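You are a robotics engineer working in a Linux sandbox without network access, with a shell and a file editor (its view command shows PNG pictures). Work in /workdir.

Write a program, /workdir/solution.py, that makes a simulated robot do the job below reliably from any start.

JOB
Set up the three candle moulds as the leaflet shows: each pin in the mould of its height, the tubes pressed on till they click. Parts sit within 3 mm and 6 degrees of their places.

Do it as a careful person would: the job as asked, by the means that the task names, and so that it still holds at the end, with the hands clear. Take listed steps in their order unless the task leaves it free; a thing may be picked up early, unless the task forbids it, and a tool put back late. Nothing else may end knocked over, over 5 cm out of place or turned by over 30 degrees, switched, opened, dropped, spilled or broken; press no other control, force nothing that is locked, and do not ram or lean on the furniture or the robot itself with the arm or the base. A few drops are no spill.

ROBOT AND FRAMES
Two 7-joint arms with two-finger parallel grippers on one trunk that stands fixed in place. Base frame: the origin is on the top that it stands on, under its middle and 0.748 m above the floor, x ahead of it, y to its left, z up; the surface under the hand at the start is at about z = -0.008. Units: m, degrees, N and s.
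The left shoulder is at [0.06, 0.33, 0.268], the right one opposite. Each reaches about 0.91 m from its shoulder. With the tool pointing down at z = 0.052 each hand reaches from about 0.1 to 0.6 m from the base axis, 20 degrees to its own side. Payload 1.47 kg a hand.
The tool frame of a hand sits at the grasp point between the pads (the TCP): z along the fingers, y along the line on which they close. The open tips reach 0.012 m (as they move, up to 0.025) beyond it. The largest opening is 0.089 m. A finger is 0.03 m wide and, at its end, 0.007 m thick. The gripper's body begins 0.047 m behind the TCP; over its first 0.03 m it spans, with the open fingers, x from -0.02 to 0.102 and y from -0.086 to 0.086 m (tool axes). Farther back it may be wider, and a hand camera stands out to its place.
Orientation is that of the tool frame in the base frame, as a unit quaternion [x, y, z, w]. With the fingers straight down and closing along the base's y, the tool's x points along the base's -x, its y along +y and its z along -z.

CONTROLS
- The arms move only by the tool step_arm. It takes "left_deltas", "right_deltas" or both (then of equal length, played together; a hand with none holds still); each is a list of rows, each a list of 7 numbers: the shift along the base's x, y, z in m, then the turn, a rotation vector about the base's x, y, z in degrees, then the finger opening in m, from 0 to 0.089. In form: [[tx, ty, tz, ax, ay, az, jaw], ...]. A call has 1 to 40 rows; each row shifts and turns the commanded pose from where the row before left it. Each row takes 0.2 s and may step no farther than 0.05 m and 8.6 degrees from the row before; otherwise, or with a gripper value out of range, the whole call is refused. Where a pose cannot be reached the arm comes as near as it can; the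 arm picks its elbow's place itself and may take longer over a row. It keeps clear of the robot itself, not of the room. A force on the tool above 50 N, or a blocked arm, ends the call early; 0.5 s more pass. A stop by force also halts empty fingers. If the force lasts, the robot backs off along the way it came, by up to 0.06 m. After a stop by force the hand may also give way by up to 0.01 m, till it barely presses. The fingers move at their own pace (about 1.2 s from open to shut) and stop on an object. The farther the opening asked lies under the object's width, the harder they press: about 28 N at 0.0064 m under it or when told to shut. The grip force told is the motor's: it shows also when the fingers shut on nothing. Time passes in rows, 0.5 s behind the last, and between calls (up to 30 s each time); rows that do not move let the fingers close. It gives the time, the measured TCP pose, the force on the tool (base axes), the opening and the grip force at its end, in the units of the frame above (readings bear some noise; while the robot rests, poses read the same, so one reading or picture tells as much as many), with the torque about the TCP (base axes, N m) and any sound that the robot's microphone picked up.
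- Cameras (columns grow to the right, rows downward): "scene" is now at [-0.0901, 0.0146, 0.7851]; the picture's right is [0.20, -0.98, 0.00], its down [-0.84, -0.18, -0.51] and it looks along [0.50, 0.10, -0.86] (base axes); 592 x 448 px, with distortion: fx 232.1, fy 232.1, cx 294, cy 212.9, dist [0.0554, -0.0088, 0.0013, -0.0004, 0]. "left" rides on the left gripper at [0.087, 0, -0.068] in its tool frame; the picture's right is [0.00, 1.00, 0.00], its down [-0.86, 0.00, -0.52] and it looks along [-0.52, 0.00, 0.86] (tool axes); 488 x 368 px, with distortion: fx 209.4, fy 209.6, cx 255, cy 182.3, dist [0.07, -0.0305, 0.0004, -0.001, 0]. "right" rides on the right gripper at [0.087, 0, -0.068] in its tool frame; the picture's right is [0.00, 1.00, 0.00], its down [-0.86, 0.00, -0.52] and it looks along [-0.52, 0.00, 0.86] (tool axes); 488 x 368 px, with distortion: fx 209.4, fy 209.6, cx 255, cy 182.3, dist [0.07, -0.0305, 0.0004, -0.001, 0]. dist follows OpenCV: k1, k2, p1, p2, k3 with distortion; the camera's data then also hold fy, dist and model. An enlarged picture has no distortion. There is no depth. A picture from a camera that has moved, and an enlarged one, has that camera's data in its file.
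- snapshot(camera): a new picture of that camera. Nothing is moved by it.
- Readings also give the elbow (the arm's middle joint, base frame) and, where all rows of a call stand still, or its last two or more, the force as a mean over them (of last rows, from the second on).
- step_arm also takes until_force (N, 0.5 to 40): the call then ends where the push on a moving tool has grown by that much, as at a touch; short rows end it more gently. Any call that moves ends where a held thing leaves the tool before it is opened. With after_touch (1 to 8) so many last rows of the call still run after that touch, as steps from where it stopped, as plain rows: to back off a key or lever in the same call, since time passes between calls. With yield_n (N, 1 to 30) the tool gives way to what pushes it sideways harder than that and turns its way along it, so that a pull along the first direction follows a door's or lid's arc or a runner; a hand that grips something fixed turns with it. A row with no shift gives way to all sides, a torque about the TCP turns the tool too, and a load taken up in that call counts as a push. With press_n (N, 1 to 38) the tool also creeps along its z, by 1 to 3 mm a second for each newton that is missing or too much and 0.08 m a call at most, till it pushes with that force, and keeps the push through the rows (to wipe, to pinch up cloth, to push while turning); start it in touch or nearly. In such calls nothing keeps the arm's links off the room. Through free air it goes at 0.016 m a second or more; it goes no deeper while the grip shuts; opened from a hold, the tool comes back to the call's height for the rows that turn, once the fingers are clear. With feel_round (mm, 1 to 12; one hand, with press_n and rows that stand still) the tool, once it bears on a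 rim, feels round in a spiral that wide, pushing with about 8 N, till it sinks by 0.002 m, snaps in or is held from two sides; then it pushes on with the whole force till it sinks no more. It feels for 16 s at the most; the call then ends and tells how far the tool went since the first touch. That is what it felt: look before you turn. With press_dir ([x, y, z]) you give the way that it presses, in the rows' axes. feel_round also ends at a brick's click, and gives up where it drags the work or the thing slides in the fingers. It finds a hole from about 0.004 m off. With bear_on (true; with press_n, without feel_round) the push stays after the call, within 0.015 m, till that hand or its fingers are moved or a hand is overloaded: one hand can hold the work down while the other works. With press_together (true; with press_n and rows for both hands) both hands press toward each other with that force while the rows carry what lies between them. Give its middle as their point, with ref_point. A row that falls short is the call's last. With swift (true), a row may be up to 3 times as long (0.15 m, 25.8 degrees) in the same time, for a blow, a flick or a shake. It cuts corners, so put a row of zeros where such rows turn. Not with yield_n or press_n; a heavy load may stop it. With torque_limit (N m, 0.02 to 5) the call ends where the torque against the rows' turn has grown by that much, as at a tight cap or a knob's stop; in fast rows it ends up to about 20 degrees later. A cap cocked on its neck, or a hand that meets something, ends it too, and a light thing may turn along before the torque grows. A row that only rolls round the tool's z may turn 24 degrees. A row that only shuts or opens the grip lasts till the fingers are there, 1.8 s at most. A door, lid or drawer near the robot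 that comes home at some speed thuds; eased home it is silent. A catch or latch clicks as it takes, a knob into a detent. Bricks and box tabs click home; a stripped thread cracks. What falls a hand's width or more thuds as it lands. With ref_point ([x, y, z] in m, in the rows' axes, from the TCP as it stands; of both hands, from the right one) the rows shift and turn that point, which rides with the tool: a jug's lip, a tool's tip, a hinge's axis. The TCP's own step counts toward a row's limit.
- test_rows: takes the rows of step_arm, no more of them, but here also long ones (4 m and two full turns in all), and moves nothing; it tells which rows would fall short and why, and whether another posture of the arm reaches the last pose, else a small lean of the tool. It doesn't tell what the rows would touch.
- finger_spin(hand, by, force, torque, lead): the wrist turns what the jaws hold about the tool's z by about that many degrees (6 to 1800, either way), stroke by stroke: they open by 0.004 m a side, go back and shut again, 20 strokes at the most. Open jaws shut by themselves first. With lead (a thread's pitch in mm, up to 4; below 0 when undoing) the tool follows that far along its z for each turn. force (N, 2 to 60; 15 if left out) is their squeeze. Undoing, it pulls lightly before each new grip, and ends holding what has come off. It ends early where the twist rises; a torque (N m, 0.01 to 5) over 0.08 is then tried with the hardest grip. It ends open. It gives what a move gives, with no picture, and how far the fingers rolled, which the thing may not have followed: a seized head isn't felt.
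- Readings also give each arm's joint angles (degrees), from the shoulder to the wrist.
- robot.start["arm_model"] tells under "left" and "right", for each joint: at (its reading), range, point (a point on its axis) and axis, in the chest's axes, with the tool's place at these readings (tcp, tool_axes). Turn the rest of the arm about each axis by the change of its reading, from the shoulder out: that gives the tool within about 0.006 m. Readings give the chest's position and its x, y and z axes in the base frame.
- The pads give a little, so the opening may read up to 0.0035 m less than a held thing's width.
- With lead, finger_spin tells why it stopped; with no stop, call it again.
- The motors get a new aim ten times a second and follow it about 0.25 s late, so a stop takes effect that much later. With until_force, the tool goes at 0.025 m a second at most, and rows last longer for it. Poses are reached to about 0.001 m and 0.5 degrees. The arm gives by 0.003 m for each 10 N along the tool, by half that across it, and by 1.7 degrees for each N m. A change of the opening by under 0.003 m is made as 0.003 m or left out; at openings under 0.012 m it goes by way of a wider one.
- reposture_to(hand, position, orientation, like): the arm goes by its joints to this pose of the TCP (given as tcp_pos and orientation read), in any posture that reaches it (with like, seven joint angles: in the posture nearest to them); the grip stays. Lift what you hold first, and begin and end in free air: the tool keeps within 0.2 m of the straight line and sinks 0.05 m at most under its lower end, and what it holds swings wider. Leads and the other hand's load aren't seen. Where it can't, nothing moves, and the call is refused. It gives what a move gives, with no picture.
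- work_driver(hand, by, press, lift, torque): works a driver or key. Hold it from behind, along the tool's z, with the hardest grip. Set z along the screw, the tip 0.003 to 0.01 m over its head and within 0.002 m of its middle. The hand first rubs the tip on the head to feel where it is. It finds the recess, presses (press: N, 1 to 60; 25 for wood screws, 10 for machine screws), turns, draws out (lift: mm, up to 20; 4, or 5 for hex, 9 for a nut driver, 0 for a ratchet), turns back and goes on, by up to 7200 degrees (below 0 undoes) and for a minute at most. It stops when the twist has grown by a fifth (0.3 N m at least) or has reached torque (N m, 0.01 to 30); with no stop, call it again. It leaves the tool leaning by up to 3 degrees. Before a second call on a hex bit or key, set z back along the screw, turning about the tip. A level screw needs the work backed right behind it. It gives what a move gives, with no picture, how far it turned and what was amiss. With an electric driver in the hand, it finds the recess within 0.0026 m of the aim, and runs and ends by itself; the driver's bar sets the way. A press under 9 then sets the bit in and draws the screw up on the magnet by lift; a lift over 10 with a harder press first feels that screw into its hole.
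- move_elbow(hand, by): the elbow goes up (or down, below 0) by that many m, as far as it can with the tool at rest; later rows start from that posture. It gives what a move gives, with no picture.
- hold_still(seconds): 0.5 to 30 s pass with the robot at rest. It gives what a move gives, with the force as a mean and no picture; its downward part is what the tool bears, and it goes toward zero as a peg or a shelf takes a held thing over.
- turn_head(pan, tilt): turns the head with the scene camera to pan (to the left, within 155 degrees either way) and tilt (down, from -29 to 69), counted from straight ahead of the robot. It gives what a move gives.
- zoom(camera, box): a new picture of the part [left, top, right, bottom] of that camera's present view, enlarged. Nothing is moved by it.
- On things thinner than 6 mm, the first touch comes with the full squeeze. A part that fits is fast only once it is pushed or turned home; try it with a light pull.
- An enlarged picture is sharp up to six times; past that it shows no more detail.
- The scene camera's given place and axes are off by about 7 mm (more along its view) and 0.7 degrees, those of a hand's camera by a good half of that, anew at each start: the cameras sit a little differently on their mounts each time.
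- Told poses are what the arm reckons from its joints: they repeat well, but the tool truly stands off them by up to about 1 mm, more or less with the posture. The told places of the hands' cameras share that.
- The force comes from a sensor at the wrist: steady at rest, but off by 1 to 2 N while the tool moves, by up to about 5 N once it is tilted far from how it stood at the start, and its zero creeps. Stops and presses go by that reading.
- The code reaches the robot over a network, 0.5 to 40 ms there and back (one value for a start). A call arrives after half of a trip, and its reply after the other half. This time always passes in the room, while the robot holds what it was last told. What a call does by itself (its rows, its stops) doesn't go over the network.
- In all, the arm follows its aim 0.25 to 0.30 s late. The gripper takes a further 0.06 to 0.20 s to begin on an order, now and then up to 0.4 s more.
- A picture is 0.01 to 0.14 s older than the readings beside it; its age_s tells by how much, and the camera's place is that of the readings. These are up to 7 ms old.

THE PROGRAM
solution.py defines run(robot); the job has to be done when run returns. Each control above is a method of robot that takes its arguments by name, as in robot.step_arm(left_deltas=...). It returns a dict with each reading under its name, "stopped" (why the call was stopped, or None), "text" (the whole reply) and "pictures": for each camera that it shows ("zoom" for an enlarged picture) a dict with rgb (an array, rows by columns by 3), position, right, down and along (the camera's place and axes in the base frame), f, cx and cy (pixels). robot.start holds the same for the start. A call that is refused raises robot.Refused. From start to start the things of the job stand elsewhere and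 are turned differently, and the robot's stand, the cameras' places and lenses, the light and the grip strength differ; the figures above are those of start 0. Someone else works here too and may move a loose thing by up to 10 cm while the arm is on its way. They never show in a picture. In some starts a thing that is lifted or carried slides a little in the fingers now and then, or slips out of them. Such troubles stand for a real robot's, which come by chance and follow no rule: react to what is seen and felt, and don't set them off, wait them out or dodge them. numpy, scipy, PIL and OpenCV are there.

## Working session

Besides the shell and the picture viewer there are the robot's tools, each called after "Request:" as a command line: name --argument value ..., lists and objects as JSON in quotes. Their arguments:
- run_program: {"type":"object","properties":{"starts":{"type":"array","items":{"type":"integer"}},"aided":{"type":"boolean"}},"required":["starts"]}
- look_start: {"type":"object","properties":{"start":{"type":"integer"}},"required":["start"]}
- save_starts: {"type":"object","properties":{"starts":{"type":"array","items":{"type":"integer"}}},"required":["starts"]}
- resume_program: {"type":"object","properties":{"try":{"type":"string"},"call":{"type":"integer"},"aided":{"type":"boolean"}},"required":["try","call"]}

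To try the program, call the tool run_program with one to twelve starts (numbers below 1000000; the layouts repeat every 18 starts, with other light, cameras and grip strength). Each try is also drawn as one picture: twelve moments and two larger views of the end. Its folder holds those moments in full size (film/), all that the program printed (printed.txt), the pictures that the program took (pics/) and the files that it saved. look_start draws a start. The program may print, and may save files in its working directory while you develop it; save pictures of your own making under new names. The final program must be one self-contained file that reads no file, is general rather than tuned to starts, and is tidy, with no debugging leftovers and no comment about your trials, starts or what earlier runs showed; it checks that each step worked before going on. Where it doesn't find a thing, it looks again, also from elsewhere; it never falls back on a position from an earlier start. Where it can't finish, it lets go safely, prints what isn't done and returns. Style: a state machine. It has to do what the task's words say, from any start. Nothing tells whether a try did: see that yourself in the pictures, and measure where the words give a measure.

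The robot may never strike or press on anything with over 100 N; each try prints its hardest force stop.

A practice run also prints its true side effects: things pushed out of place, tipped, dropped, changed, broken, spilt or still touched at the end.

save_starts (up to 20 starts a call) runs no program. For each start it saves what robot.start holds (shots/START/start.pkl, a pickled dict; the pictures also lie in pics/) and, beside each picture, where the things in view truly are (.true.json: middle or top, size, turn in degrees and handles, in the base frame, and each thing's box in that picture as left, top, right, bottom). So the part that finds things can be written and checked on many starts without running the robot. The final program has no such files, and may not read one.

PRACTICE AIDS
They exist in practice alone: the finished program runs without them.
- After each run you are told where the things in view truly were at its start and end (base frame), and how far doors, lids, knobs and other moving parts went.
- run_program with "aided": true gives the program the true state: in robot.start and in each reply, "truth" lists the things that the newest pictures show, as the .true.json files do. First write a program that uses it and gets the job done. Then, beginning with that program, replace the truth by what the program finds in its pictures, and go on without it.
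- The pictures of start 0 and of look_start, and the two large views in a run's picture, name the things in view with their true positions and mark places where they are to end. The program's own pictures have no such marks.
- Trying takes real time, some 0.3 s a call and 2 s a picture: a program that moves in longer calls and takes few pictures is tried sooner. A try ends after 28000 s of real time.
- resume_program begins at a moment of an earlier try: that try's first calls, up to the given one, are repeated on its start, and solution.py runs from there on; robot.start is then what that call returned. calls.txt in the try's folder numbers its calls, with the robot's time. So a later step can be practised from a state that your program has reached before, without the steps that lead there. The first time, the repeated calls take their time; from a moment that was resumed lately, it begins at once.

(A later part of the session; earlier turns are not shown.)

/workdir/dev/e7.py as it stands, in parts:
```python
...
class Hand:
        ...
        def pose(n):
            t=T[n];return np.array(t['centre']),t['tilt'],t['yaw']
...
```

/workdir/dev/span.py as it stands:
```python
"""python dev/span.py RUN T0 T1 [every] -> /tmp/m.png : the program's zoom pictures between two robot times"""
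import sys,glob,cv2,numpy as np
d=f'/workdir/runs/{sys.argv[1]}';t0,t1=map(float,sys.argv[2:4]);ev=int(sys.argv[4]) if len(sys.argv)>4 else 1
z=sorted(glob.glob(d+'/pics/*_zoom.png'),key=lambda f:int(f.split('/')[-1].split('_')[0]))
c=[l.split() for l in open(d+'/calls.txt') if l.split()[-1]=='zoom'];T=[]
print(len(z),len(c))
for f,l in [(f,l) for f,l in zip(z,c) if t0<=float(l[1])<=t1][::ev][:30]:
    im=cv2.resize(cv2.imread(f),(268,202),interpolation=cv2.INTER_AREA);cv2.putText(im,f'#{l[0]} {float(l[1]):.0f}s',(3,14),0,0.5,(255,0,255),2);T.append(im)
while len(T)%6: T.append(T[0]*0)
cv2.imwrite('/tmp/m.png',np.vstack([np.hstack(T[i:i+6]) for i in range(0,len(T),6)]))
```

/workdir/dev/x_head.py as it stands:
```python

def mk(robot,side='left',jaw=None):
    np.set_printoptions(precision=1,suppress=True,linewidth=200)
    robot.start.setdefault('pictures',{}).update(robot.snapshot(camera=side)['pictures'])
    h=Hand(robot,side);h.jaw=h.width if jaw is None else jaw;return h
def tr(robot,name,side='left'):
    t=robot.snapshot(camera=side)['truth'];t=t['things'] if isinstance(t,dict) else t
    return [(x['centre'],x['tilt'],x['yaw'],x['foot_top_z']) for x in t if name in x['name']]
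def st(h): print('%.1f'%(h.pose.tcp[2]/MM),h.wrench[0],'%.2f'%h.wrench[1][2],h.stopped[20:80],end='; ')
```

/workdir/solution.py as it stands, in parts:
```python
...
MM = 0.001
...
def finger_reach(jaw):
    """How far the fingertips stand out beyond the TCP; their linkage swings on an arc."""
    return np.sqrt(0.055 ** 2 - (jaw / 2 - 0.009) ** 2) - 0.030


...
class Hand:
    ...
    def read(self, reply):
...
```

View /tmp/m.png

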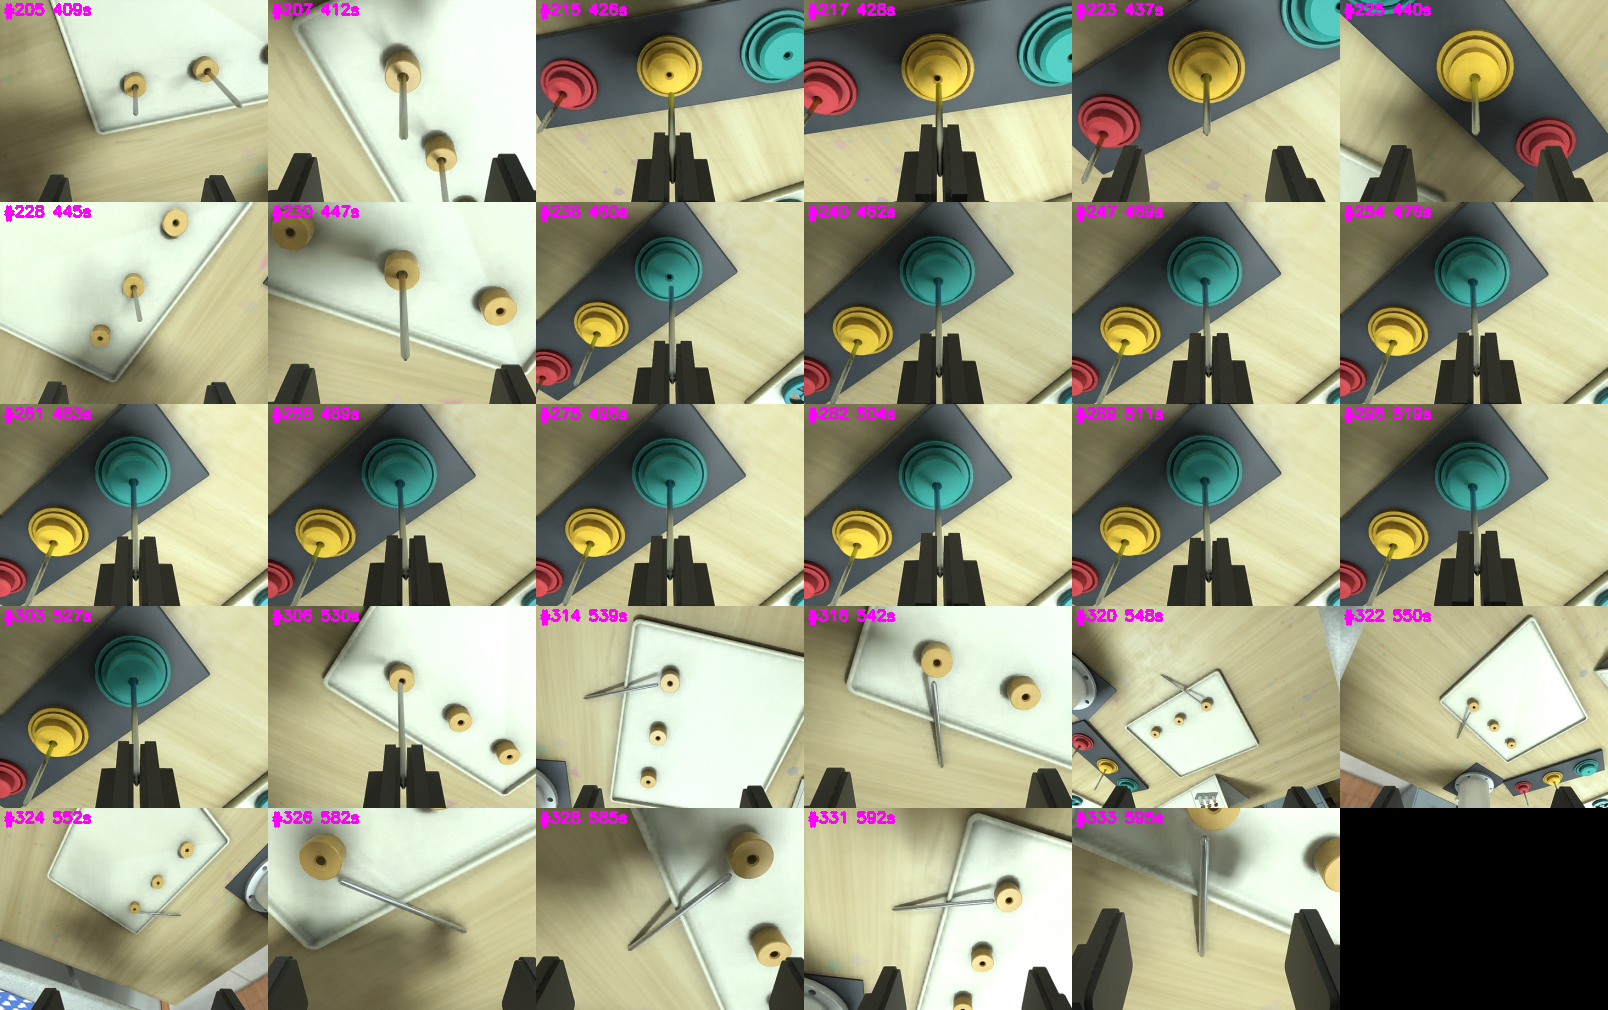

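```bash
cd /workdir && cat > dev/x_slide.py <<'E'
def run(robot):
    h=mk(robot);print('tcp',h.pose.tcp/MM,'tips',(h.pose.tcp[2]-finger_reach(h.width))/MM,'w',h.width)
    print(tr(robot,'long wick'),tr(robot,'large mould plug'))
E
cat src/*.py dev/x_head.py dev/x_slide.py > solution.py
```

```text
(no output)
```

Request:
resume_program --try "051_start209" --call 237 --aided true

```text
start 209: the program ran to its end; ended at 460 s after 3 calls; force stops 0; side effects: cm pin2 is still touched; picture: runs/052_start209/film.png
truly, at the start (base frame, m): mould plate middle [0.254, 0.184, 0.006], turned -19.0 degrees; small mould plug middle [0.375, 0.44, 0.013], turned -97.0 degrees; short wick pin middle [0.261, 0.382, 0.036], turned -97.0 degrees; small centring cap middle [0.28, -0.238, 0.009], turned -91.0 degrees; medium mould plug middle [0.366, 0.36, 0.013], turned -97.0 degrees; medium wick pin middle [0.277, 0.524, 0.044], turned -97.0 degrees; medium centring cap middle [0.282, -0.162, 0.009], turned -91.0 degrees; large mould plug middle [0.385, 0.519, 0.013], turned -97.0 degrees; long wick pin middle [0.266, 0.452, 0.051], turned -97.0 degrees; large centring cap middle [0.284, -0.086, 0.009], turned -91.0 degrees; small mould tube middle [0.446, -0.32, 0.015], turned -67.0 degrees; medium mould tube middle [0.388, -0.088, 0.035], turned -91.0 degrees; large mould tube middle [0.386, -0.165, 0.043], turned -91.0 degrees; leaflet middle [0.594, 0.194, 0.131], turned -86.0 degrees; yellow t-shirt middle [0.58, -0.26, 0.032], its own corners (two of the hem, then the upper outer ends) [[0.483, -0.29, 0.001], [0.575, -0.295, -0.001], [0.647, -0.334, 0.002], [0.548, -0.164, -0.001]], the middle of its top edge [0.676, -0.222, 0.009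], 23% lying open; tube tray middle [0.334, -0.163, 0.004], turned -91.0 degrees
truly, at the end (base frame, m): mould plate middle [0.254, 0.184, 0.006], turned -19.0 degrees; small mould plug middle [0.165, 0.216, 0.019], turned 150.0 degrees; short wick pin middle [0.166, 0.215, 0.049], turned -100.0 degrees; small centring cap middle [0.28, -0.238, 0.009], turned -91.0 degrees; medium mould plug middle [0.254, 0.185, 0.019], turned -107.0 degrees; medium wick pin middle [0.254, 0.185, 0.057], turned -128.0 degrees; medium centring cap middle [0.282, -0.162, 0.009], turned -91.0 degrees; large mould plug middle [0.343, 0.153, 0.019], turned -106.0 degrees; long wick pin middle [0.34, 0.15, 0.096], turned -104.0 degrees; large centring cap middle [0.284, -0.086, 0.009], turned -91.0 degrees; small mould tube middle [0.446, -0.32, 0.015], turned -67.0 degrees; medium mould tube middle [0.388, -0.088, 0.035], turned -91.0 degrees; large mould tube middle [0.386, -0.165, 0.043], turned -91.0 degrees; leaflet middle [0.594, 0.194, 0.131], turned -86.0 degrees; plug tray middle [0.329, 0.445, 0.008], turned -97.0 degrees; tube tray middle [0.334, -0.163, 0.004], turned -91.0 degrees
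tcp [342.8 151.4 163.3] tips 138.74727321205657 w 0.004
[([0.34, 0.149, 0.096], 5, -104.0, [0.047, 0.145])] [([0.343, 0.153, 0.019], 0, -106.0, [0.008, 0.03])]
```

```bash
cd /workdir && cp dev/final_v1.py solution.py; python - <<'E'
import re,glob,numpy as np
out=[];n=0
for f in sorted(glob.glob('/workdir/runs/0[345]*/log.txt')):
    for b in open(f).read().split('\n=='):
        if not b.startswith(" MOUNT ('pin'"): continue
        m=re.findall(r'#(\d+) zoom \w *\n *load \w+ pin \[[^\]]*\] tilt ([\d.]+) sc [\d.]+ err \[([^\]]*)\] ttilt (\d+)',b)
        if not m: continue
        n+=1;k=m[min(1,len(m)-1)];e=np.array(k[2].split(),float)
        if np.abs(e).max()>2.5: out.append(f"{f[14:26]} #{k[0]} err {e} ttilt {k[3]} tries {len(m)-1} {'SETBACK' if 'Setback' in b else ''}")
print(n);print('\n'.join(out))
E
```

```text
240
030_start93/ #212 err [-4.   1.3  0.1] ttilt 4 tries 1 
030_start96/ #235 err [-2.7  1.1 -0.2] ttilt 3 tries 1 
034_start83/ #375 err [ 2.6  2.  -0.2] ttilt 3 tries 1 
035_start84/ #233 err [ 1.  -2.6  0. ] ttilt 2 tries 1 
036_start101 #232 err [ 2.7  0.5 -0.2] ttilt 3 tries 1 
036_start102 #233 err [ 2.7 -0.9  1.2] ttilt 2 tries 1 
036_start84/ #225 err [ 1.1 -2.8  1.1] ttilt 2 tries 1 
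037_start104 #296 err [3.  0.4 0.1] ttilt 3 tries 1 
038_start111 #231 err [-3.   0.9 -0.4] ttilt 3 tries 1 
039_start122 #332 err [ 3.2 -0.2  1.2] ttilt 3 tries 1 
040_start127 #245 err [ 2.8 -0.4 -0.7] ttilt 2 tries 1 
040_start128 #473 err [-0.1 -0.1  2.7] ttilt 180 tries 1 
044_start101 #293 err [ 4.1  1.4 -0.5] ttilt 6 tries 1 
044_start134 #239 err [2.7 1.1 1.6] ttilt 3 tries 1 
046_start143 #666 err [ 0.3 -0.1 -2.7] ttilt 180 tries 1 
046_start145 #348 err [-0.6  0.1 -2.8] ttilt 0 tries 1 
049_start141 #343 err [0.  0.  5.6] ttilt 180 tries 1 
050_start149 #220 err [2.8 0.5 0.1] ttilt 3 tries 1 
050_start155 #254 err [3.2 2.4 0.4] ttilt 3 tries 1 
```

```bash
cd /workdir && python dev/span.py 051_start211 385 1200 3; awk '$2>385 && $2<1250' runs/051_start211/calls.txt | awk '{n[$4]++} END{for(k in n) print k,n[k]}'; grep -n hold_still runs/051_start211/calls.txt | tr '\n' ' '
```

```text
185 185
zoom 77
reposture_to 134
step_arm 72
hold_still 3
461:461 1213.3 s hold_still 464:464 1215.4 s hold_still 470:470 1223.0 s hold_still 530:530 1327.1 s hold_still 533:533 1329.2 s hold_still 539:539 1337.5 s hold_still 582:582 1414.7 s hold_still 585:585 1416.8 s hold_still 591:591 1424.8 s hold_still 
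```

View /tmp/m.png

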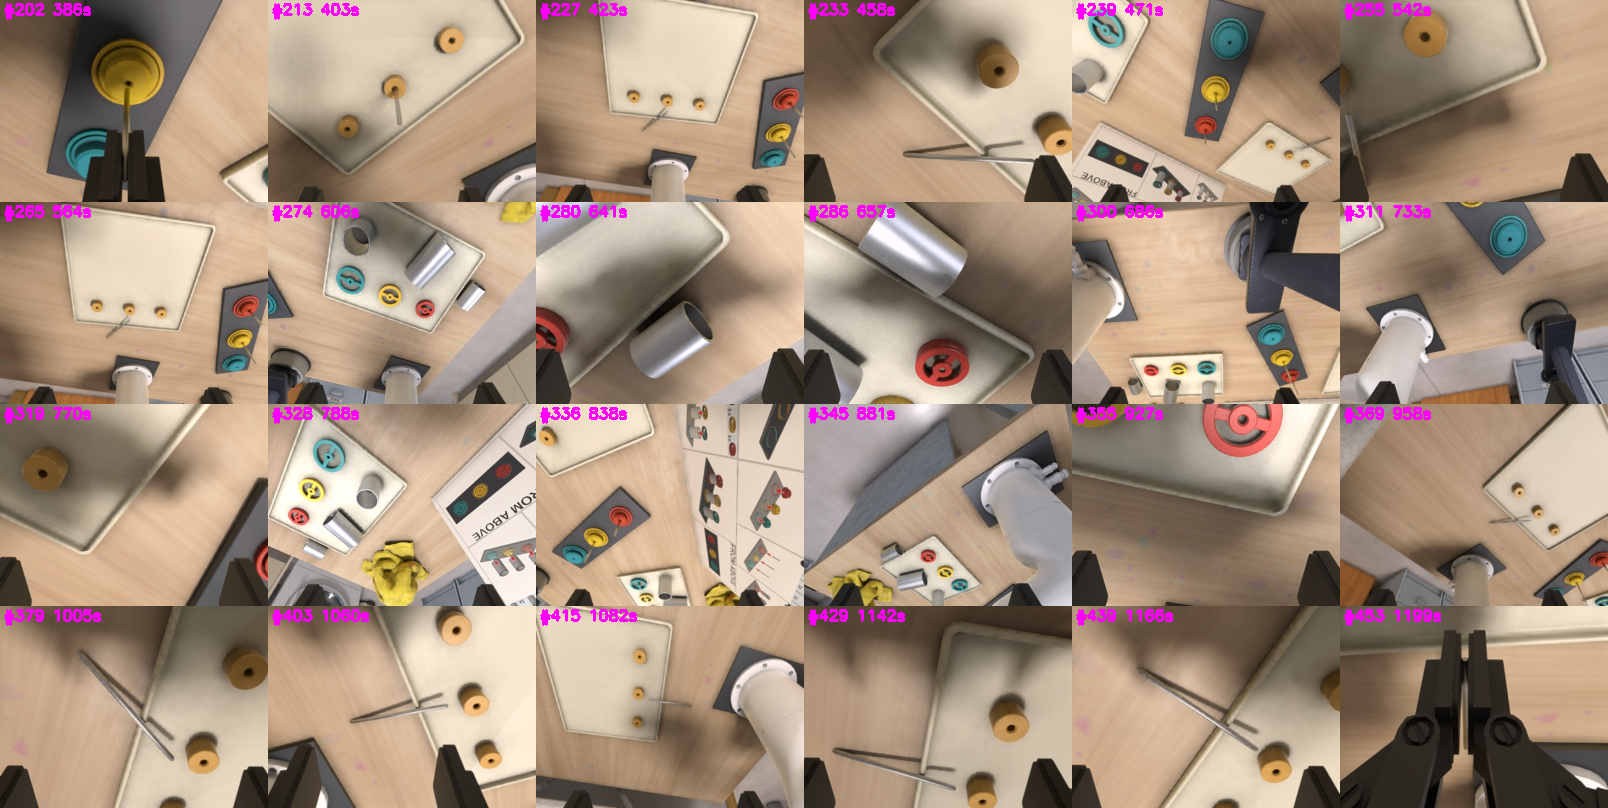

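```bash
cd /workdir && cmp solution.py dev/final_v1.py && echo same && ls && wc -l src/*.py
```

```text
same
build.sh
dev
mont.py
pics
runs
shots
solution.py
src
start0
   88 src/a_base.py
  193 src/b_parts.py
  387 src/c_vision.py
  288 src/d_arm.py
  339 src/e_bench.py
  666 src/f_job.py
 1961 total
```

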